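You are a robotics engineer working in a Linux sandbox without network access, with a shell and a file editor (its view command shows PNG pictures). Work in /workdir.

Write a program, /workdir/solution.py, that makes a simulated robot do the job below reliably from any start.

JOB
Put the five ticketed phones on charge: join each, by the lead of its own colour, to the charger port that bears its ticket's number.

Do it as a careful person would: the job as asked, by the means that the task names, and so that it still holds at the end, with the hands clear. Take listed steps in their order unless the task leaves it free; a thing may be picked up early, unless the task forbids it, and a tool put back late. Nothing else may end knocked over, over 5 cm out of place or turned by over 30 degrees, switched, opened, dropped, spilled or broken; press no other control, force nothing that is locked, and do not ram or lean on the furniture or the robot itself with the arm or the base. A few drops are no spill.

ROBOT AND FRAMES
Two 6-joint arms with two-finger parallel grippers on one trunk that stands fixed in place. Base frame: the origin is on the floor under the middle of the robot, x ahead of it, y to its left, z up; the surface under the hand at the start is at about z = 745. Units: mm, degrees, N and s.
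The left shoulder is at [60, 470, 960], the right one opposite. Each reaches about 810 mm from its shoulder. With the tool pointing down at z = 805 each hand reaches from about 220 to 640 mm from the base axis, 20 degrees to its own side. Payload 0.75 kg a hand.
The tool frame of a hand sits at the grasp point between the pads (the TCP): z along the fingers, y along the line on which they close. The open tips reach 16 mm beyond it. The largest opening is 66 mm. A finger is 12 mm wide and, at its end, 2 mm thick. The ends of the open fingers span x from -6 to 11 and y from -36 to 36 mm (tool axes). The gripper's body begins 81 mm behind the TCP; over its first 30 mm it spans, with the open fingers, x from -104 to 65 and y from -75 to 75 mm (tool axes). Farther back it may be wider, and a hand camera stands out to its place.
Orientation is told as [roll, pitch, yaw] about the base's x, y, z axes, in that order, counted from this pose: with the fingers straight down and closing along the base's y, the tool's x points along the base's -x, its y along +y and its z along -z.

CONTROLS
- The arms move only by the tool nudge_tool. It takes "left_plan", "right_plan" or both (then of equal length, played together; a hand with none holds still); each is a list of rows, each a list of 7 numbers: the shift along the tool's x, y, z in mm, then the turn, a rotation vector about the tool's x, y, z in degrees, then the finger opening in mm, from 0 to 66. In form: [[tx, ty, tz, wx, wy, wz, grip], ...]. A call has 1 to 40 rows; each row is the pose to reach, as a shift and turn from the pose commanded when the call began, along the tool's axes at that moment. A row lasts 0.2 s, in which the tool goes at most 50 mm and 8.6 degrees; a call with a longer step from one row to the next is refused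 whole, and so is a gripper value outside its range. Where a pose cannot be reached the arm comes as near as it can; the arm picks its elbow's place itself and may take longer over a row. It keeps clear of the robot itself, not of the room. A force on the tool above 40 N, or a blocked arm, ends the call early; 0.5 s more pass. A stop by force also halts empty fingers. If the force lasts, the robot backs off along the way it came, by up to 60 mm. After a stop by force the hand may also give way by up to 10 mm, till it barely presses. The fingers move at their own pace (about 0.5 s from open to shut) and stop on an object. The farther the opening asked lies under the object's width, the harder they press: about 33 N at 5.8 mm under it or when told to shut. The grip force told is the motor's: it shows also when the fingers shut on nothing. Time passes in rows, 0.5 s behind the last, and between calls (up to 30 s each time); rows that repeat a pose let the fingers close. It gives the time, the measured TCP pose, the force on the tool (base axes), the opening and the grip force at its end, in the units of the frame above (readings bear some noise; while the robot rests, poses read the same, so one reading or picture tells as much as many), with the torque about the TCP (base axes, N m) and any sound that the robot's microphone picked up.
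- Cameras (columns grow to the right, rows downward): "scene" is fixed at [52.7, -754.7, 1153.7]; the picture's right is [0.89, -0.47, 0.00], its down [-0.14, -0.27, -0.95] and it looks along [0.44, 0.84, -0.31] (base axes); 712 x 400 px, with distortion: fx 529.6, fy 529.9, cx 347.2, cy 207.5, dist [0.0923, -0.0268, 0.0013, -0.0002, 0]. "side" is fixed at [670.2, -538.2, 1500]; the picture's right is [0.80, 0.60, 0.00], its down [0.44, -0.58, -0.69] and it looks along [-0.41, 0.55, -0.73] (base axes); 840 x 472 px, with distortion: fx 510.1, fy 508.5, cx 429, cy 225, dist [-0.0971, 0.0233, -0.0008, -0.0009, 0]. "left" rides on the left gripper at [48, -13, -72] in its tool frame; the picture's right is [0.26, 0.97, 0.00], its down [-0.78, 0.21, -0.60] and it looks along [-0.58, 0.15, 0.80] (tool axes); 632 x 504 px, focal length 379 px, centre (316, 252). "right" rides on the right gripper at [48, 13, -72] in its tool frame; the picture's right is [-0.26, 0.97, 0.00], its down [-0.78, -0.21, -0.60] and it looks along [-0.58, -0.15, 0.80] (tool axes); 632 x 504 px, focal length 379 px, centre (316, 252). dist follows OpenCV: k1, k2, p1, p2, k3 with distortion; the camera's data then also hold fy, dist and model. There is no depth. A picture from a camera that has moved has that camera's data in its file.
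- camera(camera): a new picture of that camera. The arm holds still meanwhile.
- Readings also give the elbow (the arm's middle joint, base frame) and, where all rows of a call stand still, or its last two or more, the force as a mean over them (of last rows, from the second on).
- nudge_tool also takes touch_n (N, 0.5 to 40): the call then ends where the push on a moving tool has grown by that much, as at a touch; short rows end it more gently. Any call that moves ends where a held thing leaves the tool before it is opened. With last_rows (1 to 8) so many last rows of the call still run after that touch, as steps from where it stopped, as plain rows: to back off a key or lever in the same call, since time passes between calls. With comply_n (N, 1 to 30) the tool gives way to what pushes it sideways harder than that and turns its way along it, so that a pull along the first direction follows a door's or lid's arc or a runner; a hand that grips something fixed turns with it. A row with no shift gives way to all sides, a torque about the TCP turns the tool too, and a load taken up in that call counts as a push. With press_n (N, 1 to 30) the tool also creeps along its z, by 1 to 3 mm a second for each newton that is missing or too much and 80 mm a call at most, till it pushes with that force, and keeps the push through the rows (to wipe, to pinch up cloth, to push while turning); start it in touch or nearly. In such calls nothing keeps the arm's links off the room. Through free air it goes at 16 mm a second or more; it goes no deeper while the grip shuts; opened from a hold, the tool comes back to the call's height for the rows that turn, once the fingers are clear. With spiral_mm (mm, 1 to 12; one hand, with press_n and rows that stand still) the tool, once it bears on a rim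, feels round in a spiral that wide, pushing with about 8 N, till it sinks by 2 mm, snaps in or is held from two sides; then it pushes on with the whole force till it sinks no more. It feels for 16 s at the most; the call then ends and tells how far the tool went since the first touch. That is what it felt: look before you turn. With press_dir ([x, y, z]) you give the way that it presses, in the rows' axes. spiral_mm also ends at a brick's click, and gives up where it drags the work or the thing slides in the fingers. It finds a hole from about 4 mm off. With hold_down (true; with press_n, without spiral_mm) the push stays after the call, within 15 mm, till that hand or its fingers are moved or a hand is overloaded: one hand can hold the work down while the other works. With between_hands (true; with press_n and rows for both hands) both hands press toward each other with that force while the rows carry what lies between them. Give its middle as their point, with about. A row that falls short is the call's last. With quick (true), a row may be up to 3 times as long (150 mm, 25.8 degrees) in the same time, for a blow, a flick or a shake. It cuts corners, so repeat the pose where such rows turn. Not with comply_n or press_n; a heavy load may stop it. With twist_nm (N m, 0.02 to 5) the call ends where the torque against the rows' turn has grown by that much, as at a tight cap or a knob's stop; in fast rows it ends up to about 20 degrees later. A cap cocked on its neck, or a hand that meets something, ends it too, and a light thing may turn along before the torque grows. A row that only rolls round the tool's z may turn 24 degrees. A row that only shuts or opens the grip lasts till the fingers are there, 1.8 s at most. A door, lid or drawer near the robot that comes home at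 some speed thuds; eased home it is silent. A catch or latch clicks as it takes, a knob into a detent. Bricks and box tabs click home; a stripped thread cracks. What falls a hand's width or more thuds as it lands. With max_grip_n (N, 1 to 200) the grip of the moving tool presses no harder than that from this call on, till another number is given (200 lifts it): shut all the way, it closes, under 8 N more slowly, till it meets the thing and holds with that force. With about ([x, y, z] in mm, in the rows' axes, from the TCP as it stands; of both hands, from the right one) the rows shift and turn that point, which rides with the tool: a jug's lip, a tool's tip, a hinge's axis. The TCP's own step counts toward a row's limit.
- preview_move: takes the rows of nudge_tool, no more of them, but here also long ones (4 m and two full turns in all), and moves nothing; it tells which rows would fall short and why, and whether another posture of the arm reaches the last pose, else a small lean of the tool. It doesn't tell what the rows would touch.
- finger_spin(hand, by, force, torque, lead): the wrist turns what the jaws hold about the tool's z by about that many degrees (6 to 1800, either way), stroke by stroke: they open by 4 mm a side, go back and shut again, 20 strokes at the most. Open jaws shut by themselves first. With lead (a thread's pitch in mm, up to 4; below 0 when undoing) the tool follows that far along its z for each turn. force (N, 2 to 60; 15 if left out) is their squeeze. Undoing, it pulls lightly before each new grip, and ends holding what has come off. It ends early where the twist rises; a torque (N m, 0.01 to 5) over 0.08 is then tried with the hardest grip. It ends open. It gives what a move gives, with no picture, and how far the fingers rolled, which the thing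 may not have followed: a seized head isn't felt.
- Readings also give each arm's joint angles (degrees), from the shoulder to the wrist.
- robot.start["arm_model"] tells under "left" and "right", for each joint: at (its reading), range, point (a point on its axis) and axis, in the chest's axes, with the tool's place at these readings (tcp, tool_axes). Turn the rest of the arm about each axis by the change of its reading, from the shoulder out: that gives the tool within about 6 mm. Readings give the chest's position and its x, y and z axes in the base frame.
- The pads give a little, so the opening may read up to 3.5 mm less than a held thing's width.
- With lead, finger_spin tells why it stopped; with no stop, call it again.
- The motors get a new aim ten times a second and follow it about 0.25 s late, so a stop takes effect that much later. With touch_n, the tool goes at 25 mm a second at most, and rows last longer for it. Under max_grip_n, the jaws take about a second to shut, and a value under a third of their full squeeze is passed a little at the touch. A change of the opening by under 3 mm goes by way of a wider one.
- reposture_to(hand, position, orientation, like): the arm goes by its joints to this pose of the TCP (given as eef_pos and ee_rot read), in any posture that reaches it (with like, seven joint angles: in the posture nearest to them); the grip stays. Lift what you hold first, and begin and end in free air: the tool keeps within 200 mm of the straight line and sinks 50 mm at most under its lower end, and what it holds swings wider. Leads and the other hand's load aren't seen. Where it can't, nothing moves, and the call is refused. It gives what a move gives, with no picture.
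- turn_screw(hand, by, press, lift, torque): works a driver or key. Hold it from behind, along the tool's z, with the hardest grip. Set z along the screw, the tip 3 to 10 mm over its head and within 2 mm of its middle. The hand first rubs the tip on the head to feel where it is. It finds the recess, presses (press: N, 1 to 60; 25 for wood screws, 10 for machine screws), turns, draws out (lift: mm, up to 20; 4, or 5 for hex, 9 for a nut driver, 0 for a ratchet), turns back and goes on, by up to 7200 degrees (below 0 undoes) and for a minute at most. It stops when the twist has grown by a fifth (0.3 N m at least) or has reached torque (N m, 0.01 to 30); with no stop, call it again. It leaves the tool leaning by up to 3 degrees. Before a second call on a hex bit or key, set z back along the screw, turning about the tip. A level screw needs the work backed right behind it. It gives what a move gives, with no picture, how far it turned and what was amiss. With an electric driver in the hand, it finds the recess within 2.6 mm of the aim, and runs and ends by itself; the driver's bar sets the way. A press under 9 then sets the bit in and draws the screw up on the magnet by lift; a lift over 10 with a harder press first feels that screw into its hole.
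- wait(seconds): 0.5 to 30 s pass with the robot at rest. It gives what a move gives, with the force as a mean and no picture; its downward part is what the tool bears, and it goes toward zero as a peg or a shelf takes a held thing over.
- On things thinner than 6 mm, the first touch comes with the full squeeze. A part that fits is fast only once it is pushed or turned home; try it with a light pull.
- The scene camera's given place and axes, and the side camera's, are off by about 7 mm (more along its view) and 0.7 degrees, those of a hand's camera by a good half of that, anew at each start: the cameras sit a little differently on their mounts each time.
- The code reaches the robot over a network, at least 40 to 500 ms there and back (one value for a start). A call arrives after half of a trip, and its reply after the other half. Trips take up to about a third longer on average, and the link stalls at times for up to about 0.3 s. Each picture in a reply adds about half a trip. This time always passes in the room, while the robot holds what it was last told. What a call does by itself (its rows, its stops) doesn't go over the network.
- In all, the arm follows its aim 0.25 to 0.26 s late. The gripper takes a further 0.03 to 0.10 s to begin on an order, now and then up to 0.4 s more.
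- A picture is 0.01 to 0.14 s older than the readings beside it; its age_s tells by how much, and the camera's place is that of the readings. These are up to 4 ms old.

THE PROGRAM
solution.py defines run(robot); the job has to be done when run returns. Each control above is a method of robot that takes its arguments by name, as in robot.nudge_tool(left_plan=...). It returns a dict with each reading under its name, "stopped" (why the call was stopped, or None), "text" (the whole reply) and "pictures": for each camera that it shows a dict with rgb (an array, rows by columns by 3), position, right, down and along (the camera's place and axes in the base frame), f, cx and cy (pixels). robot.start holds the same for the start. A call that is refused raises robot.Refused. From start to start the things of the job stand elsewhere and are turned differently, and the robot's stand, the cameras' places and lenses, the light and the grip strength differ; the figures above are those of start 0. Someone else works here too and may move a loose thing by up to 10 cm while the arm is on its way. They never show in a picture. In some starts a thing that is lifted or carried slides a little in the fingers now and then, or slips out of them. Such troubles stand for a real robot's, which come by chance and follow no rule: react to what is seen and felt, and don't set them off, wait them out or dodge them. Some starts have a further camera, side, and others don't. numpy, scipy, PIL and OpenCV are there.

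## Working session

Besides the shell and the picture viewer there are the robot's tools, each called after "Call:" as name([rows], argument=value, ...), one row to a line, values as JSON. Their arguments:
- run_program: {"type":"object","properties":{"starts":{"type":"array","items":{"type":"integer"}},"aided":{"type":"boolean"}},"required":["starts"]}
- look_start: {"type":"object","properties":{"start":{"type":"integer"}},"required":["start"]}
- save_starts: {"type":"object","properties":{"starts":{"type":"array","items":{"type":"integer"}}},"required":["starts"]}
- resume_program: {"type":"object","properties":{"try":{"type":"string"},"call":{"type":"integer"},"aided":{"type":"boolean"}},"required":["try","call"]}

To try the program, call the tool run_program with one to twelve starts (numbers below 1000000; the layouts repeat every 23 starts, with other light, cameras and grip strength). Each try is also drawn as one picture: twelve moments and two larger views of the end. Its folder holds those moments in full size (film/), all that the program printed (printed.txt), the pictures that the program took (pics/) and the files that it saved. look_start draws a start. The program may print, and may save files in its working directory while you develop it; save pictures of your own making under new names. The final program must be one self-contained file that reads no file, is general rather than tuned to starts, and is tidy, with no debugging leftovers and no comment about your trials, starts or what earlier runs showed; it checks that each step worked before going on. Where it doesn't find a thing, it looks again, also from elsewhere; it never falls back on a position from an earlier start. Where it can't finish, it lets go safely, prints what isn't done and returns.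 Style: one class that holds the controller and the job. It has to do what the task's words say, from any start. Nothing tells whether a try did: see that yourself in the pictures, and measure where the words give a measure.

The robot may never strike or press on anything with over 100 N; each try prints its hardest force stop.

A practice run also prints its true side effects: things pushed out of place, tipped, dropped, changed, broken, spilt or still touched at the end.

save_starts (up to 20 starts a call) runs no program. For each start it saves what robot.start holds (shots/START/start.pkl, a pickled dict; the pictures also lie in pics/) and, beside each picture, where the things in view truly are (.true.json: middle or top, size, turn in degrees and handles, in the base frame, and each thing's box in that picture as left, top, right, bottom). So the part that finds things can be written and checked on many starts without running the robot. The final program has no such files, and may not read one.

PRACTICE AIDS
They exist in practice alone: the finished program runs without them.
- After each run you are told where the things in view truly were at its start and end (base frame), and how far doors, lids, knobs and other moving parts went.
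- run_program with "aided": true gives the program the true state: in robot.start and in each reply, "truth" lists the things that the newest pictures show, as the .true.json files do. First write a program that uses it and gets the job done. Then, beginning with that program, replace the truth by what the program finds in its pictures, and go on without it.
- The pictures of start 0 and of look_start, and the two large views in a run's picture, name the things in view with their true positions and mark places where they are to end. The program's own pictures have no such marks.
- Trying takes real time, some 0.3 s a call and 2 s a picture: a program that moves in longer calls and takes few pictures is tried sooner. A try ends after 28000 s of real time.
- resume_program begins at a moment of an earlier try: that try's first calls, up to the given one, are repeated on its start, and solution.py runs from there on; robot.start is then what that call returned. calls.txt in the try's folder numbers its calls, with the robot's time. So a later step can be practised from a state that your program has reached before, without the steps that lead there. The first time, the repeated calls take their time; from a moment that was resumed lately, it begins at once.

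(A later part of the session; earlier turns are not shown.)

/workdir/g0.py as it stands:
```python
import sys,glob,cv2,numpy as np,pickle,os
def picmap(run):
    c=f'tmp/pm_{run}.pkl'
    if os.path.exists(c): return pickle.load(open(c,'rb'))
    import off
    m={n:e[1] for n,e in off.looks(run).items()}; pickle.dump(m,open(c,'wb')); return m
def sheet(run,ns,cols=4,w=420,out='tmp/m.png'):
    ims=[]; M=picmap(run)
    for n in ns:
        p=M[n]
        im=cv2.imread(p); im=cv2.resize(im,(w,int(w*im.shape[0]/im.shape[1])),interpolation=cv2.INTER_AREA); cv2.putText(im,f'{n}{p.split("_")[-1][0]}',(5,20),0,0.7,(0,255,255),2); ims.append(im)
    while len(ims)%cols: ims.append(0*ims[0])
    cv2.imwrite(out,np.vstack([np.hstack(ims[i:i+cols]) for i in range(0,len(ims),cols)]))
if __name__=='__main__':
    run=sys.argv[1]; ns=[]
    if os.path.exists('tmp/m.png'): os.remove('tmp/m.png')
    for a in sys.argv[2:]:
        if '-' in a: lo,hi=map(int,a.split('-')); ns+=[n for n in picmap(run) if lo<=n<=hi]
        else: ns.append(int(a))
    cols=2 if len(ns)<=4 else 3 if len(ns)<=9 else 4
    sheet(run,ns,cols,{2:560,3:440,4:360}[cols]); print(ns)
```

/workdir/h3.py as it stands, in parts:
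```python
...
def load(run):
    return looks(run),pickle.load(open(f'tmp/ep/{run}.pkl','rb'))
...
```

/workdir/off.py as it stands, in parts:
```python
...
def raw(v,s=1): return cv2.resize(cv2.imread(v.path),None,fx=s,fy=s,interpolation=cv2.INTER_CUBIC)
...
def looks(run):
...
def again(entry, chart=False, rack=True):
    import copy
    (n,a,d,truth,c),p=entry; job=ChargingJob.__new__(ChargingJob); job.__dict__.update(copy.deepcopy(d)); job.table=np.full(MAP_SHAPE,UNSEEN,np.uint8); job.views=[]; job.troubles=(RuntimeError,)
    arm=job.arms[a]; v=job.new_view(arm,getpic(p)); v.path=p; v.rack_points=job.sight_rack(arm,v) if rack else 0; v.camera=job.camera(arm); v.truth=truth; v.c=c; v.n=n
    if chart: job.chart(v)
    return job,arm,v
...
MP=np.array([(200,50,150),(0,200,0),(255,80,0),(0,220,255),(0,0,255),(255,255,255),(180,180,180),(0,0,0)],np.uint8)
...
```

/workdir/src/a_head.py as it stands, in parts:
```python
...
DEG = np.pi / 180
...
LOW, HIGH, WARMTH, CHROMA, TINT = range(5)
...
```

```bash
cd /workdir && n=$(grep -n "CK 549 " runs/023_start41/notes.txt | head -1 | cut -d: -f1); sed -n "$n,\$p" runs/023_start41/notes.txt | grep -v "tip\|trim\|look [lr]" | cut -c1-260 | head -64; python g0.py 023_start41 464-472
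```

```text
CK 549 t1082 ADVANCE large yellow
  #550 l t1087 [-199.9  263.8  218.4] [0.1 0.1 0.1] want [  -53 -1854  2410] miss [ 3 -3 -5 -6 24 12] F [ 1.5 -1.5  0.1] w 65.6 j5 69 
  #551 r t1090 [-183.1 -231.8  125.1] [0.  0.1 0.1] want [ 2819  3683 -2944] miss [  5  37 -65   5  31  -5] F [-0.6 -0.8  0.4] w 65.3 j5 64 
   fit large yellow [ -78.7 -326.    16.8] [  0. -28. 145.] q 0.60 m 0.60 looks 0 cpu 0.8
  #553 r t1094 [ -85.2 -335.9  125.9] [-0.3  0.4 -0.9] want [-1767   114  -196] miss [-55  28 -65  -7  93  39] F [-2.  -0.9  0.8] w 65.3 j5 66 
   fit large yellow [-206.1 -238.2    5.8] [   0.    -3.5 -163. ] q 0.44 m 0.44 looks 1 cpu 1.1
  #555 r t1099 [-224.6 -234.6  230.5] [ 0.4 -0.3  0.6] want [ 2177 -1249  -159] miss [  55 -106  142   -3  -84   -7] F [ 0.4 -0.1 -0.9] w 65.3 j5 79 
   fit large yellow [-179.6 -236.6    4.4] [ 0.  0. 15.] q 0.44 m 0.44 looks 1 cpu 1.4
  #557 r t1103 [-291.1 -307.   230.9] [ 0.1 -0.1  0.3] want [  220 -1742  2237] miss [-25  -1 -17  -2   6 -49] F [ 1.3  1.7 -0.9] w 65.3 j5 74 
   fit large yellow None cpu 1.3
  #559 r t1108 [-133.1 -305.3  227.6] [-0.3  0.2 -0.6] want [-1770  2006 -2598] miss [ 21  43 -17  -5   9  82] F [-2.5 -0.2 -0.2] w 65.3 j5 80 
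   fit large yellow None cpu 1.4
  #561 r t1114 [-214.6 -471.9  219.1] [-0.1 -0.1 -0.3] want [-1677 -2769  3633] miss [ -9 -30   4 -17  24  29] F [1.3 1.3 0.7] w 65.3 j5 72 
  #562 l t1118 [-292.4 -145.5  228.4] [ 0.   0.1 -0.2] want [ 5068  5192 -7640] miss [-11 -30  84  12 -47 -29] F [-0.9  4.3 -0.8] w 65.6 j5 92 
   fit large yellow None cpu 1.2
  #564 l t1126 [-200.   260.9  217.3] [-0.   0.2 -0. ] want [-5055 -5119  7525] miss [ 48  24 -12   9   8  45] F [ 1.3 -0.8  0.8] w 65.6 j5 69 
  #565 r t1130 [-134.9 -144.   227.7] [-0.   0.2  0.5] want [ 3011  5447 -8066] miss [ 32  37 -23  12  -1 -21] F [-2.2 -3.7 -1.2] w 65.3 j5 98 
   fit large yellow [-157.8 -229.5   10.3] [  1.  -10.   18.4] q 0.61 m 0.61 looks 1 cpu 1.4
  #567 r t1135 [-228.4 -272.2  127.2] [-0.   0.  -0.1] want [   -7 -2693  6607] miss [-73 -37   6  -1  37 -66] F [ 2.4  1.3 -0.7] w 65.3 j5 59 
   fit large yellow [-158.1 -229.5   12.3] [  0.8 -15.9  18.6] q 0.73 m 0.73 looks 2 cpu 1.7
 found large yellow [-158.1 -229.5   12.3] [  0.8 -15.9  18.6] TRUE [-156.9 -229.7    4. ] yaw 16.0 tilt 90 z[0. 9.]
   covers []
 leg right passed cost 2.1 grip 0.6 [ 5.7  0.  13.8] [ 0. 12.  0.] 24.77770611885822 behind 1 draw 25 body cpu 1.1
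  #569 r t1142 [-144.1 -225.9   71.6] [-0.5 12.6 18.4] want [ -659  2752 -3506] miss [  9   2  10 -20  60  29] F [0.4 0.  1.5] w 38.8 j5 78 
   approach [-157.2 -229.9   12. ] [ -1.6 -14.3  17. ] TRUE [-156.9 -229.7    4. ] yaw 16.0 tilt 90 z[0. 9.] goal [-151.4 -228.1   20.8] [ 0. 12. 17.]
 grip 1 -> 0.0 25.6 F [-0.1  0.3  0.3]
  #572 r t1146 [-152.7 -227.1   43.8] [-0.1 12.3 17.7] want [ 19  84 420] miss [ 23  23 -46  -9  63 -39] F [ 1.  -0.6  0.7] w 0.0 j5 72 
  #573 r t1148 [-149.7 -226.5   40.5] [-0.  12.1 17.3] want [-20  56 -32] miss [ -2   4 -16   5 -37  13] F [-0.9 -0.4  0.8] w 0.0 j5 72 
  #574 r t1149 [-152.1 -229.4   42. ] [-0.2 12.2 17.2] want [  1 -21  47] miss [ -1 -50  62  -7 -22  15] F [ 1.3  2.7 -1.9] w 0.0 j5 72 
   settled 1.6 above
 grip 24.77770611885822 -> 25.2 0.1 F [ 2.5  1.2 -0.4]
  #576 r t1152 [-150.3 -226.1   23.9] [-0.7 13.2 17. ] want [   4  300 -174] miss [ 11  38 -78  -5  30  23] F [-0.6 -2.5  0.2] w 25.2 j5 72 
  #577 r t1153 [-153.5 -229.1   20.3] [-1.1 13.8 16.9] want [-8 36  9] miss [ 12 -30  70  -5 -24   1] F [0.4 0.5 1. ] w 25.2 j5 72 
  #578 r t1154 [-149.9 -226.8   19.9] [-0.9 13.5 16.9] want [ -9  23 -54] miss [ -3  35 -60   3  29  -4] F [-1.  -0.6  1.2] w 25.2 j5 72 
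   settled -0.7 above
 grip 0 -> 15.9 32.9 F [-1.1 -0.4  0.8]
  #580 r t1158 [-174.6 -235.7   64.7] [-0.8 13.4 16.7] want [ 135 -862  693] miss [ -4 -43  82   7 -41   0] F [ 1.8  1.3 -0.9] w 15.9 j5 73 
 held True [ 7.4 -0.5 14.1] [ 2.7 10.4  1.2] [-182.  -238.5   50.9] [-3.5  2.9 16.2] TRUE [-182.9 -238.5   50. ] yaw 17.0 tilt 91 z[45. 55.]
 MEETING False [-5.1 15.1] ('[-151.7 -116.   144.9] [102.4  -2.9 -10. ]', '[-167.5  -78.9  150.6] [-81.6  -5.4  12.6]') cpu 0.4
 PASS from right
  #582 r t1165 [-151.2 -113.8  144.8] [102.4  -2.8  -9.8] want [-351  953 2407] miss [ 13  22 -57  -6 -25  35] F [-0.8 -1.4  1.1] w 15.9 j5 84 
 held True [  7.9 -12.2   6.1] [64.4  5.4  9.8] [-154.5  -99.4  146.5] [ 38.8  -0.9 -20.7] TRUE [-170.8  -92.8  146. ] yaw 158.0 tilt 90 z[137. 156.]
    STOPPED 584 stopped in row 23 (left hand): the arm was blocked (forearm on something outside); the commanded pose is now the measured one
  #584 l t1174 [-177.5  -27.9  123.9] [-125.1   22.5    4.1] want [ 3142  8066 -2200] miss [ -721  -890  1275 -1285  -519  -593] F [-0.1  0.8  1.3] w 32.7 j5 115 stopped in row 23 (left hand): the arm was blocked (forearm on something outside); the commanded p
 grip 42.7 -> 42.8 0.1 F [ 1.4 -0.5 -0.2]
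    STOPPED 586 stopped in row 5 (left hand): the arm was blocked (forearm on something outside); the commanded pose is now the measured one
  #586 l t1177 [-190.5  -24.4  129.6] [-126.7   20.2    1.2] want [-328  424  351] miss [ 321 -428 -283  231 -380  208] F [-0.6  1.1  0.2] w 42.8 j5 118 stopped in row 5 (left hand): the arm was blocked (forearm on something outside); the commanded pose is now
SETBACK large yellow RuntimeError('the left hand was stopped: stopped in row 5 (left hand): the arm was blocked (forearm on something outside); the commanded pose is now the measured one')
   recover left
  #587 l t1181 [-304.2   35.5  209.8] [-80.9  33.7 -42.6] want [-1255 -3695   429] miss [ -7  -8   7 -19 -22  29] F [ 1.9 -0.9 -1.7] w 42.8 j5 92 
  #588 l t1186 [-201.6  265.2  218.2] [0.3 0.2 0. ] want [-1170 -3456   395] miss [ -3 -31  26 -20  37   5] F [ 1.1 -1.2  0.3] w 42.8 j5 69 
   recover right
  #589 r t1187 [-151.7 -114.4  144.2] [101.9  -2.7  -9.8] want [  0 -17   7] miss [ -3 -20  40  -9 -23   0] F [ 1.  -0.1 -3.1] w 15.9 j5 84 
 spot [-195.  -40.    0.] [0.  0.  0.2] cpu 0.1
  #590 r t1192 [-182.5  -48.9   41.8] [40.6  8.6  6.6] want [  829   234 -3118] miss [-31 -23 -38 -51   6  56] F [-0.1 -1.1  0.6] w 15.9 j5 45 
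  #591 r t1194 [-189.3  -52.1   21.6] [40.   9.2  6.9] want [ 31 196   2] miss [  1 -21  77 -36  -4  27] F [-0.2 -0.3  2.6] w 15.9 j5 44 
 grip 27.9 -> 27.4 0.1 F [-0.1 -1.9  6.7]
  #593 r t1198 [-181.8  -75.3   76.1] [40.1  9.2  7.1] want [-253 -887  542] miss [ -3  33  -4 -12   9 -12] F [ 1.5  2.1 -0.6] w 27.8 j5 48 
  #594 r t1204 [-214.7 -471.2  220.3] [ 0.2 -0.4  0.3] want [-2689 -5522  4185] miss [-10 -61  10   4  11 -39] F [1.9 1.3 0.8] w 27.8 j5 72 
CK 594 t1204 PHONES
  #595 r t1207 [-101.3 -310.5  228.7] [-0.   0.2  0.1] want [ 1394  3217 -4269] miss [-20  35 -28  10  14 -30] F [-2.2 -2.1 -0.7] w 65.7 j5 83 
   phone purple [  -1.5 -310.    40. ] [0. 0. 0.] [-1.  0.  0.]
  #597 r t1210 [-105.7 -220.2  230.2] [ 0.3 -0.3  1. ] want [  844  1232 -2021] miss [  21  -92  152    3 -100  -75] F [-2.4 -1.8 -0.8] w 65.7 j5 89 
   phone green [   0. -220.   40.] [0. 0. 0.] [0. 0. 0.]
[464, 466, 468, 470, 472]
```

View /workdir/tmp/m.png

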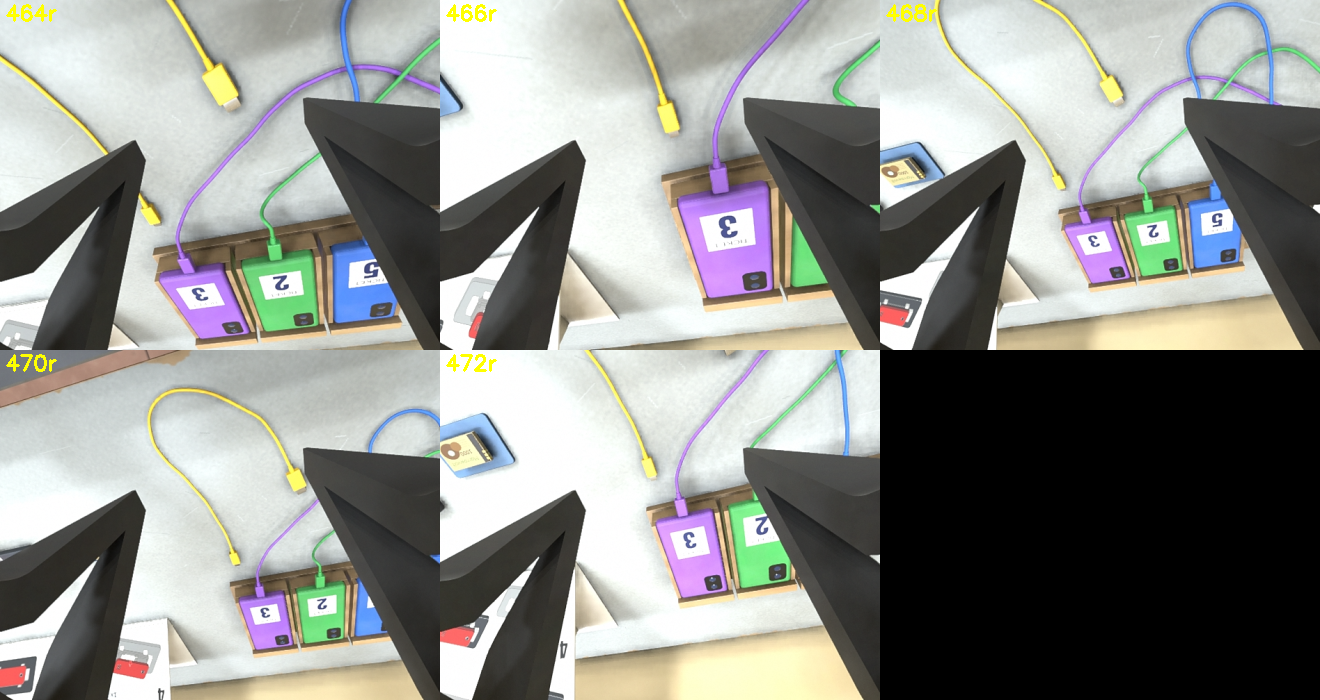

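```bash
cd /workdir && cat > c1.py <<'EOF'
from off import *
L=looks('023_start41'); ims=[]
for n in (464,568,581,583):
    j,a,v=again(L[n],chart=True); lead=j.leads[3]
    print(n,'white',a.white,'lead',[(round(l.hue/DEG),round(l.strength,2)) for l in j.leads])
    im=raw(v); rgb=im[...,::-1].astype(float)
    m=(v.hue>35)&(v.hue<75)&(v.channels[CHROMA]>.3)
    print('  px',m.sum(),'rgb',np.percentile(rgb[m],[10,50,90],axis=0).ravel(),'hue',np.percentile(v.hue[m],[10,50,90]),'chroma',np.percentile(v.channels[CHROMA][m],[10,50,90]),'high',np.percentile(v.channels[HIGH][m],[10,50,90]),'own',(v.labels[m]==3).mean())
    ims.append(np.vstack([im,MP[v.labels]]))
cv2.imwrite('tmp/m.png',cv2.resize(np.hstack(ims),None,fx=.7,fy=.7,interpolation=cv2.INTER_AREA))
EOF
python c1.py
```

```text
464 white [211.77 217.09 213.36] lead [(-90, np.float32(0.42)), (128, np.float32(0.39)), (-138, np.float32(0.54)), (45, np.float32(0.65)), (1, np.float32(0.57))]
  px 5047 rgb [160. 134.  51. 255. 252. 100. 255. 255. 137.] hue [44.58 55.58 57.2 ] chroma [0.41 0.62 0.79] high [0.79 1.19 1.2 ] own 0.6211610857935407
568 white [211.77 217.09 213.36] lead [(-90, np.float32(0.42)), (128, np.float32(0.39)), (-138, np.float32(0.54)), (45, np.float32(0.65)), (1, np.float32(0.57))]
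  px 6757 rgb [155. 132.  50. 252. 229.  83. 255. 255. 119.] hue [43.48 51.22 57.73] chroma [0.4  0.73 0.83] high [0.77 1.15 1.2 ] own 0.9245227171821815
581 white [211.77 217.09 213.36] lead [(-90, np.float32(0.42)), (128, np.float32(0.39)), (-138, np.float32(0.54)), (45, np.float32(0.65)), (1, np.float32(0.57))]
  px 11186 rgb [188. 157.  48. 254. 251.  92. 255. 255. 138.] hue [44.2  56.01 57.38] chroma [0.52 0.69 0.87] high [0.9 1.2 1.2] own 0.6410691936349008
583 white [211.77 217.09 213.36] lead [(-90, np.float32(0.42)), (128, np.float32(0.39)), (-138, np.float32(0.54)), (45, np.float32(0.65)), (1, np.float32(0.57))]
  px 85116 rgb [197. 175.  96. 223. 206. 155. 233. 217. 168.] hue [37.67 39.97 44.43] chroma [0.3  0.32 0.6 ] high [0.93 1.05 1.1 ] own 0.11349217538418159
```

View /workdir/tmp/m.png

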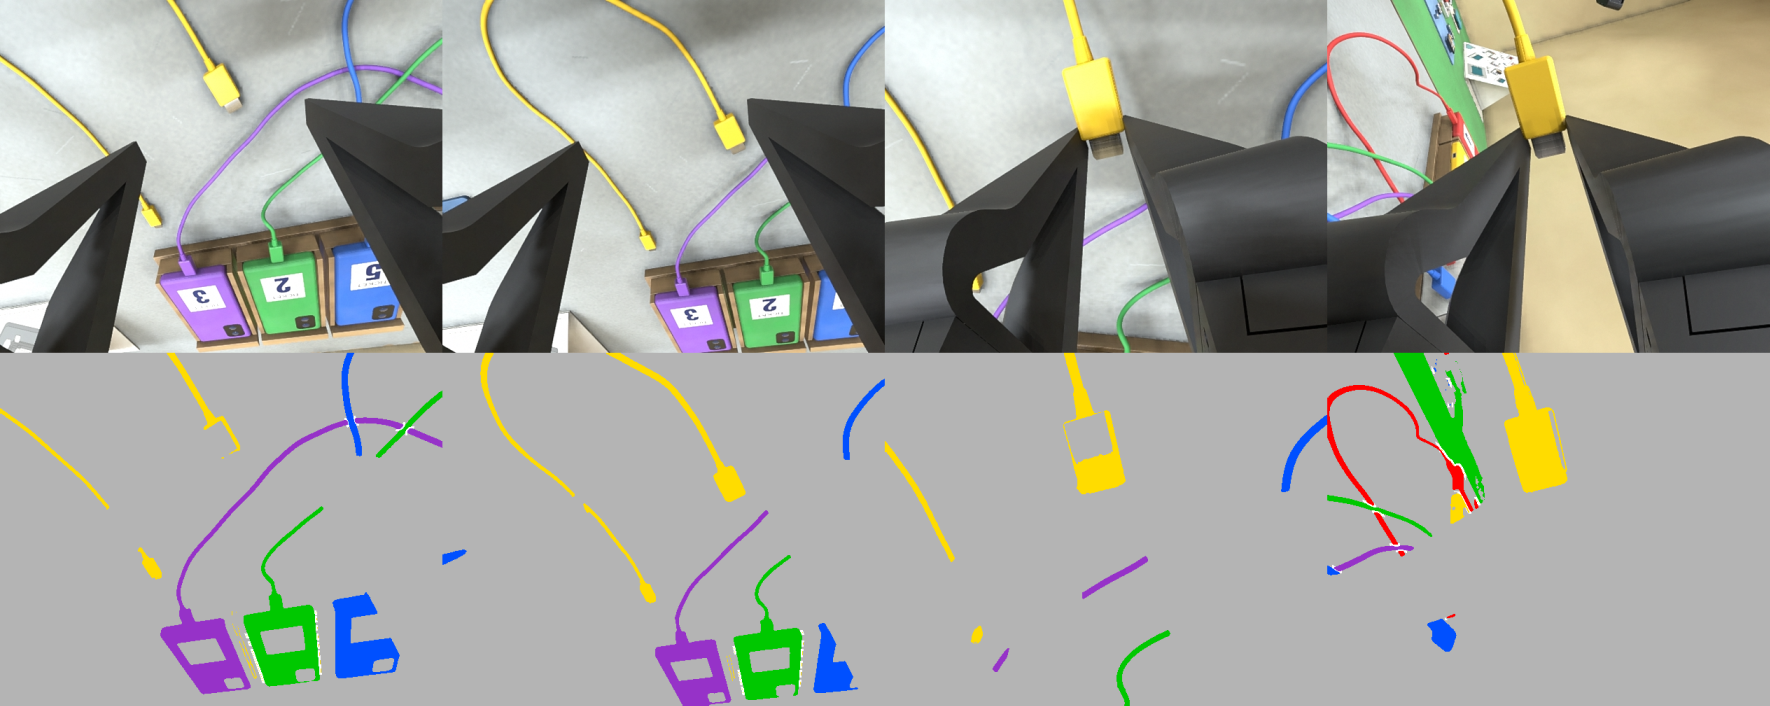

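```bash
cd /workdir && cat > c2.py <<'EOF'
import pickle,glob,numpy as np
from types import SimpleNamespace
seen=set()
for f in sorted(glob.glob('runs/0[12]*/ck*.pkl')):
    r=f.split('/')[1]; st=r.split('start')[1]
    if st in seen: continue
    try: n,d=pickle.load(open(f,'rb'))
    except Exception as e: continue
    if not d['leads'] or not hasattr(d['leads'][0],'strength'): continue
    seen.add(st); print(r,[a.white.round().astype(int).tolist() for a in d['arms']],[(round(l.hue*57.3),round(float(l.strength),2)) for l in d['leads']])
EOF
python c2.py; cat > c3.py <<'EOF'
import glob,re,numpy as np
for f in sorted(glob.glob('runs/02[0-3]*/notes.txt')):
    last=None; n=0
    for l in open(f):
        m=re.match(r'\s+#(\d+) look',l)
        if m: n=int(m.group(1))
        if l.startswith(' grip '): last=None
        m=re.match(r' held True \[(.*?)\] \[(.*?)\]',l)
        if m:
            r=float(m.group(2).split()[0]); c=(r+90)%180-90
            if (last is not None and abs((c-last+90)%180-90)>15) or (last is None and 25<abs(c)<75): print(f.split('/')[1],n,last,round(c),l.strip()[:170])
            last=c
EOF
python c3.py
```

```text
017_start0 [[119, 117, 108], [143, 137, 122]] [(-92, 0.43), (127, 0.4), (-138, 0.55), (45, 0.66), (1, 0.56)]
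017_start1 [[109, 106, 98], [115, 109, 101]] [(-92, 0.44), (127, 0.41), (-138, 0.56), (45, 0.67), (1, 0.58)]
017_start10 [[123, 118, 104], [148, 140, 121]] [(-91, 0.44), (127, 0.4), (-138, 0.57), (45, 0.66), (1, 0.56)]
017_start11 [[130, 137, 133], [122, 123, 116]] [(-91, 0.44), (128, 0.41), (-138, 0.56), (45, 0.65), (1, 0.55)]
017_start2 [[123, 121, 118], [112, 112, 107]] [(-92, 0.44), (128, 0.4), (-138, 0.56), (45, 0.66), (1, 0.56)]
017_start3 [[129, 129, 120], [137, 142, 138]] [(-92, 0.42), (128, 0.4), (-138, 0.56), (45, 0.65), (1, 0.57)]
017_start4 [[115, 119, 112], [126, 130, 124]] [(-91, 0.44), (128, 0.41), (-138, 0.56), (44, 0.65), (1, 0.55)]
017_start5 [[139, 137, 128], [115, 110, 101]] [(-91, 0.45), (128, 0.41), (-138, 0.57), (45, 0.65), (1, 0.56)]
017_start6 [[123, 123, 118], [130, 130, 123]] [(-91, 0.44), (128, 0.4), (-138, 0.55), (45, 0.66), (1, 0.56)]
017_start7 [[140, 132, 117], [151, 147, 130]] [(-90, 0.43), (127, 0.39), (-138, 0.53), (46, 0.66), (1, 0.56)]
017_start8 [[127, 122, 108], [120, 117, 105]] [(-92, 0.45), (128, 0.4), (-138, 0.57), (45, 0.66), (1, 0.57)]
017_start9 [[142, 157, 154], [140, 144, 137]] [(-90, 0.43), (127, 0.41), (-139, 0.55), (45, 0.64), (1, 0.55)]
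018_start12 [[123, 124, 120], [129, 136, 131]] [(-91, 0.42), (128, 0.41), (-139, 0.55), (45, 0.65), (1, 0.55)]
018_start13 [[127, 123, 112], [119, 127, 119]] [(-91, 0.44), (128, 0.4), (-138, 0.55), (45, 0.66), (1, 0.57)]
018_start14 [[133, 131, 122], [123, 121, 110]] [(-92, 0.44), (127, 0.4), (-138, 0.56), (45, 0.66), (1, 0.56)]
018_start15 [[146, 154, 143], [118, 119, 109]] [(-90, 0.43), (127, 0.42), (-139, 0.57), (45, 0.64), (1, 0.55)]
018_start16 [[125, 126, 115], [143, 150, 139]] [(-92, 0.43), (129, 0.39), (-138, 0.55), (45, 0.66), (1, 0.56)]
018_start17 [[104, 113, 114], [108, 113, 111]] [(-92, 0.44), (128, 0.4), (-138, 0.56), (45, 0.65), (0, 0.56)]
018_start18 [[159, 158, 151], [118, 119, 114]] [(-91, 0.44), (128, 0.4), (-138, 0.54), (45, 0.64), (1, 0.56)]
018_start19 [[130, 123, 114], [107, 109, 102]] [(-91, 0.44), (127, 0.4), (-138, 0.53), (45, 0.66), (1, 0.56)]
018_start20 [[119, 119, 105], [127, 124, 109]] [(-91, 0.44), (127, 0.41), (-138, 0.55), (45, 0.67), (1, 0.57)]
018_start21 [[119, 129, 120], [113, 115, 106]] [(-92, 0.44), (128, 0.4), (-138, 0.57), (44, 0.66), (1, 0.56)]
018_start22 [[107, 107, 98], [123, 121, 113]] [(-92, 0.44), (127, 0.4), (-138, 0.55), (45, 0.67), (1, 0.58)]
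023_start23 [[77, 76, 74], [136, 142, 143]] [(-91, 0.43), (128, 0.41), (-138, 0.55), (44, 0.68), (1, 0.59)]
023_start24 [[141, 139, 123], [146, 139, 123]] [(-90, 0.43), (126, 0.4), (-138, 0.54), (45, 0.65), (1, 0.56)]
023_start26 [[125, 124, 115], [122, 121, 112]] [(-92, 0.44), (127, 0.41), (-138, 0.57), (45, 0.65), (1, 0.56)]
023_start27 [[131, 128, 118], [127, 123, 113]] [(-91, 0.44), (127, 0.41), (-138, 0.56), (45, 0.65), (1, 0.55)]
023_start33 [[112, 120, 117], [135, 139, 131]] [(-92, 0.43), (128, 0.41), (-138, 0.55), (44, 0.66), (1, 0.56)]
023_start38 [[171, 165, 148], [111, 104, 93]] [(-91, 0.43), (127, 0.41), (-138, 0.58), (45, 0.64), (1, 0.55)]
023_start39 [[126, 126, 126], [119, 121, 119]] [(-91, 0.44), (128, 0.4), (-138, 0.56), (45, 0.66), (1, 0.57)]
023_start41 [[130, 131, 128], [212, 217, 213]] [(-90, 0.42), (128, 0.39), (-138, 0.54), (45, 0.65), (1, 0.57)]
023_start43 [[108, 111, 107], [128, 126, 114]] [(-91, 0.44), (127, 0.41), (-138, 0.55), (45, 0.65), (1, 0.56)]
023_start44 [[117, 123, 124], [139, 139, 133]] [(-91, 0.43), (128, 0.4), (-138, 0.55), (44, 0.66), (1, 0.56)]
023_start45 [[122, 118, 110], [103, 101, 94]] [(-92, 0.45), (128, 0.41), (-138, 0.54), (45, 0.66), (1, 0.57)]
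023_start53 [[151, 149, 135], [149, 139, 118]] [(-89, 0.43), (124, 0.39), (-138, 0.54), (45, 0.66), (1, 0.56)]
020_start15 310 None 42 held True [ 3.1 -6.5  7.1] [42.3 -5.4 -4.4] 0.79 [-124.8 -126.9   51.6] [-42.3   8.2 -94.2] TRUE [-124.8 -127.7   53. ] yaw -89.0 tilt 83 z[44. 61.]
020_start16 455 -0.09999999999999432 -59 held True [ 3.3 13.2  8.3] [-58.8  -1.8   2.9] 0.77 [-147.1  -57.7  146.8] [-40.2  -3.7   7.1] TRUE [-148.3  -52.8  144. ] yaw 29.0 tilt 94 z[136. 152.]
020_start18 272 None 54 held True [  3.8 -12.2   9.2] [54.3  3.3  7.5] 0.84 [ -81.9 -276.4   47.7] [-55.9   3.8 -69. ] TRUE [ -81.9 -278.2   49. ] yaw -69.0 tilt 90 z[45. 53.]
020_start3 725 None 46 held True [ 4.1 -9.7  9.6] [46.3  7.7  7.3] 0.59 [-177.4 -175.1   47.8] [-44.5   1.9 137.1] TRUE [-166.8 -187.8   48. ] yaw -43.0 tilt 85 z[42. 54.]
022_start19 52 -3.0 -75 held True [ 5.4 12.1  3.4] [-75.1   2.3 -11.7] 0.88 [-148.5  -57.9  144.3] [-27.6   0.2  19.6] TRUE [-166.2  -62.   144. ] yaw 200.0 tilt 90 z[137. 151.]
023_start33 400 None 29 held True [ 6.5 -4.8  8.4] [29.   3.8  2.7] [-102.   -58.1   53.2] [-28.5   5.3 124.3] TRUE [-105.   -56.2   53. ] yaw 126.0 tilt 86 z[44. 62.]
023_start41 583 2.700000000000003 64 held True [  7.9 -12.2   6.1] [64.4  5.4  9.8] [-154.5  -99.4  146.5] [ 38.8  -0.9 -20.7] TRUE [-170.8  -92.8  146. ] yaw 158.0 tilt 90 z[137. 156.]
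023_start41 663 0.09999999999999432 -64 held True [7.5 9.4 4.3] [-63.6   5.2 -10.5] [-159.7 -102.4  145.4] [162.8   0.4 -20. ] TRUE [-176.5  -94.7  146. ] yaw 165.0 tilt 89 z[139. 153.]
```

```bash
cd /workdir && n=$(grep -n "SETBACK small green" runs/023_start33/notes.txt | head -1 | cut -d: -f1); sed -n "$((n-40)),\$p" runs/023_start33/notes.txt | grep -v "tip\|trim\|look [lr]\|^  #\|phone \|recover" | cut -c1-200 | head -50;  grep -n "TRIED\|SETBACK\| found small green" runs/023_start33/notes.txt | cut -c1-160 | tail -32
```

```text
 FEED right small green [0. 0.] from [-4.4 -2.  -2. ] to [148.1 -14.6  12.8] no False calls 29
 held False [-22.8  -0.3  19.8] [  0.6 -38.2   0.4] [ 141.6 -233.4   52. ] [ 12.2  -8.7 -12.9] TRUE [  89.3 -227.8   56. ] yaw 179.0 tilt 88 z[51. 61.]
SETBACK small green RuntimeError('it is not held as it should be')
 grip 18.5 -> 18.5 0.0 F [ 2.9  2.8 -1.6]
CK 108 t198 PHONES
TRIED small green False t198
CK 108 t198 ADVANCE small green
   fit small green None cpu 0.0
   fit small green None cpu 0.1
   fit small green None cpu 0.1
   fit small green None cpu 0.7
   fit small green None cpu 0.7
   fit small green None cpu 0.9
   fit small green None cpu 0.7
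   fit small green None cpu 0.8
   fit small green [-116.7  -13.3    5.2] [  0.   -3.5 -45. ] q 0.44 m 0.44 looks 0 cpu 1.7
   fit small green [-136.3   -7.1    5.2] [  0.   -3.5 -79. ] q 0.42 m 0.42 looks 0 cpu 3.3
   fit small green [-136.3   -7.1    5.2] [  0.   -3.5 -79. ] q 0.42 m 0.42 looks 0 cpu 2.3
   fit small green [-347.8  380.7    3.8] [  0.   0. 172.] q 0.64 m 0.64 looks 0 cpu 2.9
   fit small green [-136.3   -7.1    5.2] [  0.   -3.5 -79. ] q 0.42 m 0.42 looks 0 cpu 2.9
   fit small green [-136.3   -7.1    5.2] [  0.   -3.5 -79. ] q 0.42 m 0.42 looks 0 cpu 3.2
   fit small green [-136.3   -7.1    5.2] [  0.   -3.5 -79. ] q 0.42 m 0.42 looks 0 cpu 3.2
SETBACK small green RuntimeError('it was not found')
CK 142 t288 PHONES
TRIED small green False t288
CK 142 t288 ADVANCE small green
   fit small green [ -25.1 -204.4    8. ] [ 90.   -3.5 176. ] q 0.38 m 0.38 looks 1 cpu 0.1
   fit small green None cpu 0.1
   fit small green None cpu 0.1
   fit small green None cpu 0.1
   fit small green None cpu 0.2
   fit small green None cpu 0.3
   fit small green None cpu 0.8
   fit small green None cpu 0.9
   fit small green [-113.7  -18.6    3.8] [  0.   0. -46.] q 0.44 m 0.44 looks 0 cpu 2.3
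   fit small green [-113.7  -18.6    3.8] [  0.   0. -46.] q 0.44 m 0.44 looks 0 cpu 1.9
   fit small green [-197.8  378.8    6.5] [  0.  -7. 177.] q 0.49 m 0.49 looks 0 cpu 3.2
   fit small green [-346.8  380.8    3.8] [  0.   0. 172.] q 0.61 m 0.61 looks 0 cpu 3.1
   fit small green [-113.7  -18.6    3.8] [  0.   0. -46.] q 0.44 m 0.44 looks 0 cpu 3.6
   fit small green [-113.7  -18.6    3.8] [  0.   0. -46.] q 0.44 m 0.44 looks 0 cpu 2.8
   fit small green [-113.7  -18.6    3.8] [  0.   0. -46.] q 0.44 m 0.44 looks 0 cpu 2.8
SETBACK small green RuntimeError('it was not found')
CK 178 t377 PHONES
TRIED small green False t377
CK 178 t377 ADVANCE small green
   fit small green None cpu 0.0
   fit small green None cpu 0.1
   fit small green None cpu 0.1
   fit small green None cpu 0.2
   fit small green None cpu 0.2
273:SETBACK small green RuntimeError('it was not found')
278:TRIED small green False t377
333:SETBACK small green RuntimeError('it was not found')
338:TRIED small green False t472
390:SETBACK small green RuntimeError('it was not found')
395:TRIED small green False t574
447:SETBACK small green RuntimeError('it was not found')
452:TRIED small green False t677
504:SETBACK small green RuntimeError('it was not found')
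509:TRIED small green False t778
559:SETBACK small green RuntimeError('it was not found')
564:TRIED small green False t872
611:TRIED large green False t923
647:TRIED large green False t966
712:TRIED large green True t1026
754:SETBACK large red RuntimeError('the fingers came down on something')
761:TRIED large red False t1078
792:SETBACK large red RuntimeError('the fingers came down on something')
799:TRIED large red False t1117
837:TRIED large red False t1156
905:TRIED large red True t1215
968:TRIED small red True t1275
1048:TRIED large yellow True t1364
1079:SETBACK small yellow RuntimeError('the right hand was stopped: stopped in row 9 (right hand): the held thing left the tool; the commanded pose is now the m
1090:TRIED small yellow False t1404
1176:TRIED small yellow True t1498
1231:TRIED small purple True t1556
1290:TRIED large purple True t1614
1361:TRIED small blue True t1677
1425:TRIED large blue True t1736
1445: found small green [-95.2 -77.8   7. ] [90.  -1.2 78.1] TRUE [-100.7  -94.9    6. ] yaw 245.0 tilt 90 z[ 0. 13.]
1576:TRIED small green True t1905
```

```bash
cd /workdir && n=$(grep -n "SETBACK small green" runs/023_start33/notes.txt | head -1 | cut -d: -f1); sed -n "$((n-78)),$((n+6))p" runs/023_start33/notes.txt | cut -c1-200; python g0.py 023_start33 56-110
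```

```text
  #49 look l 15 [ 0.1 -0.  -0. ] [ 0.  -0.1  0. ]
 held True [ 4.2  0.  14. ] [-0.3 12.4 -0.2] [-94.9 107.7  47.7] [  0.7   1.  -24.2] TRUE [-95.1 107.3  47. ] yaw -25.0 tilt 90 z[43. 52.]
 MEETING False [-8.4 11.9] ('[-137.5 -139.4  144. ] [-100.1   -2.4    7.9]', '[-152.5 -176.8  149.3] [ 81.6  -5.4 -12.6]') cpu 0.5
 PASS from left
  #50 l t113 [-134.8 -140.1  142.7] [-99.8  -2.7   7.7] want [1207 1175 1731] miss [-27  31 -73 -58 -41   8] F [-0.8  1.7  0.5] w 11.6 j5 78 
  #51 look l 0 [-0. -0. -0.] [0. 0. 0.]
 held True [ 2.9  0.5 15.5] [-2.   6.3 -0.5] [-133.9 -156.2  144.7] [-98.   -1.3  13.8] TRUE [-149.9 -160.8  144. ] yaw 206.0 tilt 91 z[137. 151.]
  #52 r t118 [-163.8 -215.9  149.8] [ 83.5  -5.2 -19. ] want [2192 4211  343] miss [-32  -8 -11 -49 -56  53] F [-0.9 -2.1  1.5] w 28.0 j5 63 
  #53 look r 0 [ 0. -0.  0.] [ 0. -0. -0.]
  #54 r t121 [-157.4 -189.   148.9] [ 84.3  -5.7 -18.5] want [ 234  263 -551] miss [ -3  13 -31 -59  26   1] F [-0.8 -1.3  1.3] w 28.0 j5 60 
   settled 1.0 above
  #55 r t122 [-152.1 -179.1  146.5] [ 84.8  -5.9 -18.3] want [  44  209 -300] miss [ -6 -37  33   5 -39  17] F [-1.4 -1.   0.2] w 28.0 j5 60 
     trim to [-150.6 -161.1  144.5] off [-0.2 -1.6  0.2]
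   settled 0.2 above
 grip 0 -> 11.7 21.9 F [-1.1 -2.5  1.2]
 grip 21.6 -> 21.7 0.1 F [-0.1  1.4  1.8]
  #58 l t127 [-140.5  -95.4  130.1] [-99.3  -1.8   8. ] want [-463 -108  713] miss [  8  24  30  22 -39  50] F [ 1.5 -0.3 -2.1] w 21.7 j5 83 
  #59 l t130 [-248.9    3.6  188. ] [-61.9  14.5 -28.8] want [ -815 -3014   461] miss [-16 -17  -8  -8  -9 -31] F [ 1.9 -1.7 -1. ] w 21.7 j5 75 
  #60 l t134 [-198.6  215.5  217.1] [ 0.  -0.3  0. ] want [ -741 -2782   437] miss [ 35 -49  36 -11 -13  39] F [ 1.8  0.3 -0.1] w 21.7 j5 68 
  #61 look r 65 [ 0.  -0.4 -0.3] [-1.7  0.4 -0.2]
 held True [-24.2   0.1  19.5] [ -0.4 -38.8   0.4] [-134.4 -152.8  144.3] [82.5 -1.5 20.2] TRUE [-150.9 -159.8  144. ] yaw 206.0 tilt 91 z[137. 151.]
 PASSED t134
  #62 r t139 [-111.7 -197.3  127.3] [ 9.8 -4.6 25.3] want [  181   560 -5190] miss [ 10 -14  44  -1 -26   2] F [-3.1 -3.3  0.2] w 11.7 j5 66 
  #63 r t143 [ -59.4 -219.5   73.3] [ -0.1 -38.6   0.2] want [ 746  206 1589] miss [  1   2  13  20 -26   8] F [ 0.6 -0.2  0.8] w 11.6 j5 43 
  #64 r t145 [ -53.4 -216.1   59.4] [  0.1 -38.7   0.2] want [-39 206 -80] miss [  3  45 -95  62  -5 -57] F [-1.5 -1.9  0.6] w 11.6 j5 42 
  #65 look r 97 [0.1 0.1 0.1] [-1.  -0.  -0.4]
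 held True [-22.5   0.4  19.9] [ -1.8 -37.2   1.5] [ -30.4 -216.3   41. ] [ 1.5 -1.3 -0.2] TRUE [ -47.8 -216.    40. ] yaw 180.0 tilt 91 z[36. 45.]
  #66 r t147 [ -42. -219.   60.] [ -1.2 -37.5   1.2] want [-137  127 -308] miss [  4 -13  40 -57 -56  87] F [-1.  -2.4  0.6] w 11.6 j5 43 
  #67 look r 114 [0. 0. 0.] [-0.1  0.1  0. ]
 held True [-22.8  -0.3  19.8] [  0.6 -38.2   0.4] [ -19.5 -219.1   40.2] [-1.5  0.7 -0.4] TRUE [ -36.8 -219.    40. ] yaw 180.0 tilt 90 z[36. 44.]
  #68 r t149 [ -35.3 -221.4   58.4] [ -1.4 -37.6   0.5] want [ -57   61 -104] miss [ -8  21 -14  14  42 -26] F [-2.3 -2.1  1. ] w 11.6 j5 43 
     trim to [  -6.6 -220.    40. ] off [ 0.3 -2.2 -1.7]
  #69 r t150 [ -32.6 -218.1   60.7] [ -0.8 -37.7   0.2] want [-12  30 -81] miss [  3  -3 -21  48   5 -54] F [-1.7 -1.6  0.5] w 11.6 j5 43 
     trim to [  -3.2 -220.    40. ] off [-0.5  1.3  0.7]
  #70 r t151 [ -31.2 -218.4   59.9] [ -0.9 -37.8   0.1] want [-20  15 -15] miss [ 12  12 -17 -13  13   8] F [-1.5 -2.   1. ] w 11.6 j5 43 
     trim to [  -2. -220.   40.] off [-0.2  0.9 -0.1]
  #71 r t152 [ -32.  -220.    59.5] [ -1.  -37.7  -0. ] want [-7 -7 11] miss [  4 -11  30  -4  -1  20] F [0.4 2.6 0.4] w 11.6 j5 43 
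     trim to [  -2. -220.   40.] off [-1.  -0.8 -0.5]
  #72 r t153 [ -29.8 -217.3   61.2] [ -0.4 -37.9  -0.8] want [ -3  12 -29] miss [  2  24 -76  37  36   3] F [-2.1 -2.   0.3] w 11.6 j5 44 
     trim to [  -2. -220.   40.] off [1.2 1.8 1.3]
  #73 r t154 [ -31.5 -220.    58.9] [ -1.1 -37.6  -0.2] want [ -1 -12  42] miss [ -3   0  19   4   0 -30] F [2.1 3.  0.1] w 11.7 j5 44 
     trim to [  -2. -220.   40.] off [-0.6 -1.  -1.2]
  #74 r t155 [ -29.9 -218.5   62.8] [ -0.5 -38.   -0.3] want [  2  -1 -19] miss [ -7 -33  18 -24 -37   4] F [ 1.9  2.6 -0.2] w 11.7 j5 43 
     trim to [  -2. -220.   40.] off [1.1 0.8 2.9]
  #75 r t156 [ -33.4 -221.2   58. ] [ -1.2 -37.7   0.3] want [ 4 20 13] miss [ 11 -23  92 -53 -28  52] F [0.2 0.7 1. ] w 11.7 j5 43 
     trim to [  -2. -220.   40.] off [-2.4 -2.  -2. ]
      #76 tip [-1.6  0.8  2.7] F [-1.1 -1.1 -0.4] e [ 0.3 -0.1  0.2  0.1 -0.2 -0.1] w 11.7
      #77 tip [0.5 2.6 3.4] F [-1.3 -1.5  0.1] e [-0.3  1.4 -0.7  0.6  0.6 -0.4] w 11.7
      #78 tip [0.7 1.  0.6] F [-1.9 -0.8  1.5] e [-0.5  1.2 -0.2  0.5  0.4 -0.6] w 11.7
      #79 tip [ 1.  -0.1 -0.1] F [-4.1 -1.9  0.6] e [-0.7  1.2 -0.4 -0.1  0.5 -0.1] w 11.7
      #80 tip [ 1.2 -0.1 -0.1] F [-6.4 -1.1  0.7] e [-1.2  1.1 -0.5 -0.4  0.3 -0. ] w 11.7
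      #81 tip [1.1 0.  0.5] F [-8.8 -1.7  0.4] e [-1.6  1.1 -0.7 -0.6  0.1 -0. ] w 11.7
      #82 tip [1.8 0.8 0.9] F [-9.5 -2.3  1.9] e [-1.9  1.  -0.5 -1.  -0.1  0. ] w 11.7
      #83 tip [1.8 2.3 0.9] F [-12.8  -5.    3.4] e [-2.1  1.1 -0.5 -1.1 -0.2  0.1] w 11.7
      #84 tip [1.7 2.5 0.2] F [-8.8  0.4  1.8] e [-2.6  0.9  0.4 -1.1 -0.1 -0.2] w 11.7
      #85 tip [1.9 2.5 0.3] F [-6.7  2.4  0.3] e [-3.  -0.9  0.6 -1.3  0.   0.3] w 11.7
      #86 tip [ 16.7 -11.6   6.3] F [-0.7  1.8 -0.2] e [-1.7 -0.6  0.8 -1.   0.1  0.4] w 12.1
      #87 tip [ 30.4 -25.    9.1] F [-8.  -1.5  0.8] e [-1.6  0.6 -0.  -0.6  0.   0.3] w 11.7
      #88 tip [ 42.7 -12.9  14.3] F [-9.2 -4.   4.6] e [-1.2  1.5 -0.4 -0.2  0.1  0.2] w 11.1
      #89 tip [ 57.2 -13.7   7.8] F [-3.  -1.6  3.8] e [-1.   1.3 -0.1 -0.   0.4 -0.1] w 10.9
      #90 tip [ 75.2 -17.    8.6] F [-3.8 -1.2  3.2] e [-0.6  1.2  0.6 -0.3 -0.1  0. ] w 10.9
      #91 tip [ 93.1 -13.    9.1] F [-4.5 -2.8  3.8] e [-0.6  1.5  0.2 -0.2 -0.   0.4] w 10.8
      #92 tip [110.1  -8.7  10. ] F [-4.8 -1.6  6.6] e [-0.9  1.5  0.7  0.   0.1  0.2] w 10.8
      #93 tip [127.3  -9.7  10.7] F [-5.6 -0.8  8.5] e [-1.4  1.5  1.3 -0.3  0.   0.3] w 10.8
      #94 tip [144.8 -11.8  11.5] F [-6.3 -1.6  9.6] e [-1.4  1.8  1.3 -0.3 -0.1  0.3] w 10.8
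      #95 tip [163.1 -12.   12.4] F [-6.8 -2.1 10.8] e [-1.5  1.8  1.8  0.5 -0.2  0.2] w 10.8
      #96 tip [168.8 -11.4  12.8] F [-7.  -2.1 12.2] e [-2.   5.5 -3.8  0.6  0.7 -0.3] w 10.8
      #97 tip [171.7 -10.6  13.1] F [-4.4  1.5 12.6] e [-2.3  7.  -6.1  1.9  2.  -1.6] w 10.8
      #98 tip [171.9 -10.5  13.2] F [-3.9  2.5 13.3] e [-2.5  7.8 -6.3  2.2  2.2 -1.7] w 10.8
      #99 tip [172.2 -10.4  13.3] F [-5.2  2.  13.6] e [-2.9  8.6 -7.4  2.8  2.9 -2.6] w 10.8
      #100 tip [172.5 -10.7  13. ] F [-3.8  4.2 14.2] e [-3.4  9.1 -7.7  3.2  3.3 -3.4] w 10.4
      #101 tip [172.5 -10.7  13. ] F [-4.3  5.1 14.1] e [-3.9  9.5 -7.6  3.   3.2 -3.2] w 10.4
      #102 tip [173.  -10.6  13. ] F [-6.4  1.5 16.4] e [-4.3 10.2 -8.6  3.3  3.7 -3.6] w 10.4
      #103 tip [173.  -10.6  13.2] F [-5.9  4.3 17.9] e [-4.4 10.9 -9.1  3.8  4.1 -4.3] w 10.4
      #104 tip [148.1 -14.6  12.8] F [4.3 3.  0.2] e [-1.1  4.4 -5.9  1.   1.4 -1.7] w 10.5
 FEED right small green [0. 0.] from [-4.4 -2.  -2. ] to [148.1 -14.6  12.8] no False calls 29
  #105 look r 0 [-0. -0. -0.] [0. 0. 0.]
 held False [-22.8  -0.3  19.8] [  0.6 -38.2   0.4] [ 141.6 -233.4   52. ] [ 12.2  -8.7 -12.9] TRUE [  89.3 -227.8   56. ] yaw 179.0 tilt 88 z[51. 61.]
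SETBACK small green RuntimeError('it is not held as it should be')
   recover left
   recover right
 grip 18.5 -> 18.5 0.0 F [ 2.9  2.8 -1.6]
  #107 r t192 [  73.9 -226.5  142.7] [ 19.2 -45.9 -22.4] want [  200 -1112  1189] miss [  91 -393  342    8  -63  -28] F [ 3.1  3.9 -1.4] w 18.5 j5 42 
  #108 r t198 [-205.4 -522.6  218.2] [ 0.3 -0.7  0. ] want [-2349 -6048  6257] miss [-27 -60   2   5 -20 -31] F [1.7 0.3 0.2] w 18.5 j5 69 
CK 108 t198 PHONES
[61, 65, 67, 105, 110]
```

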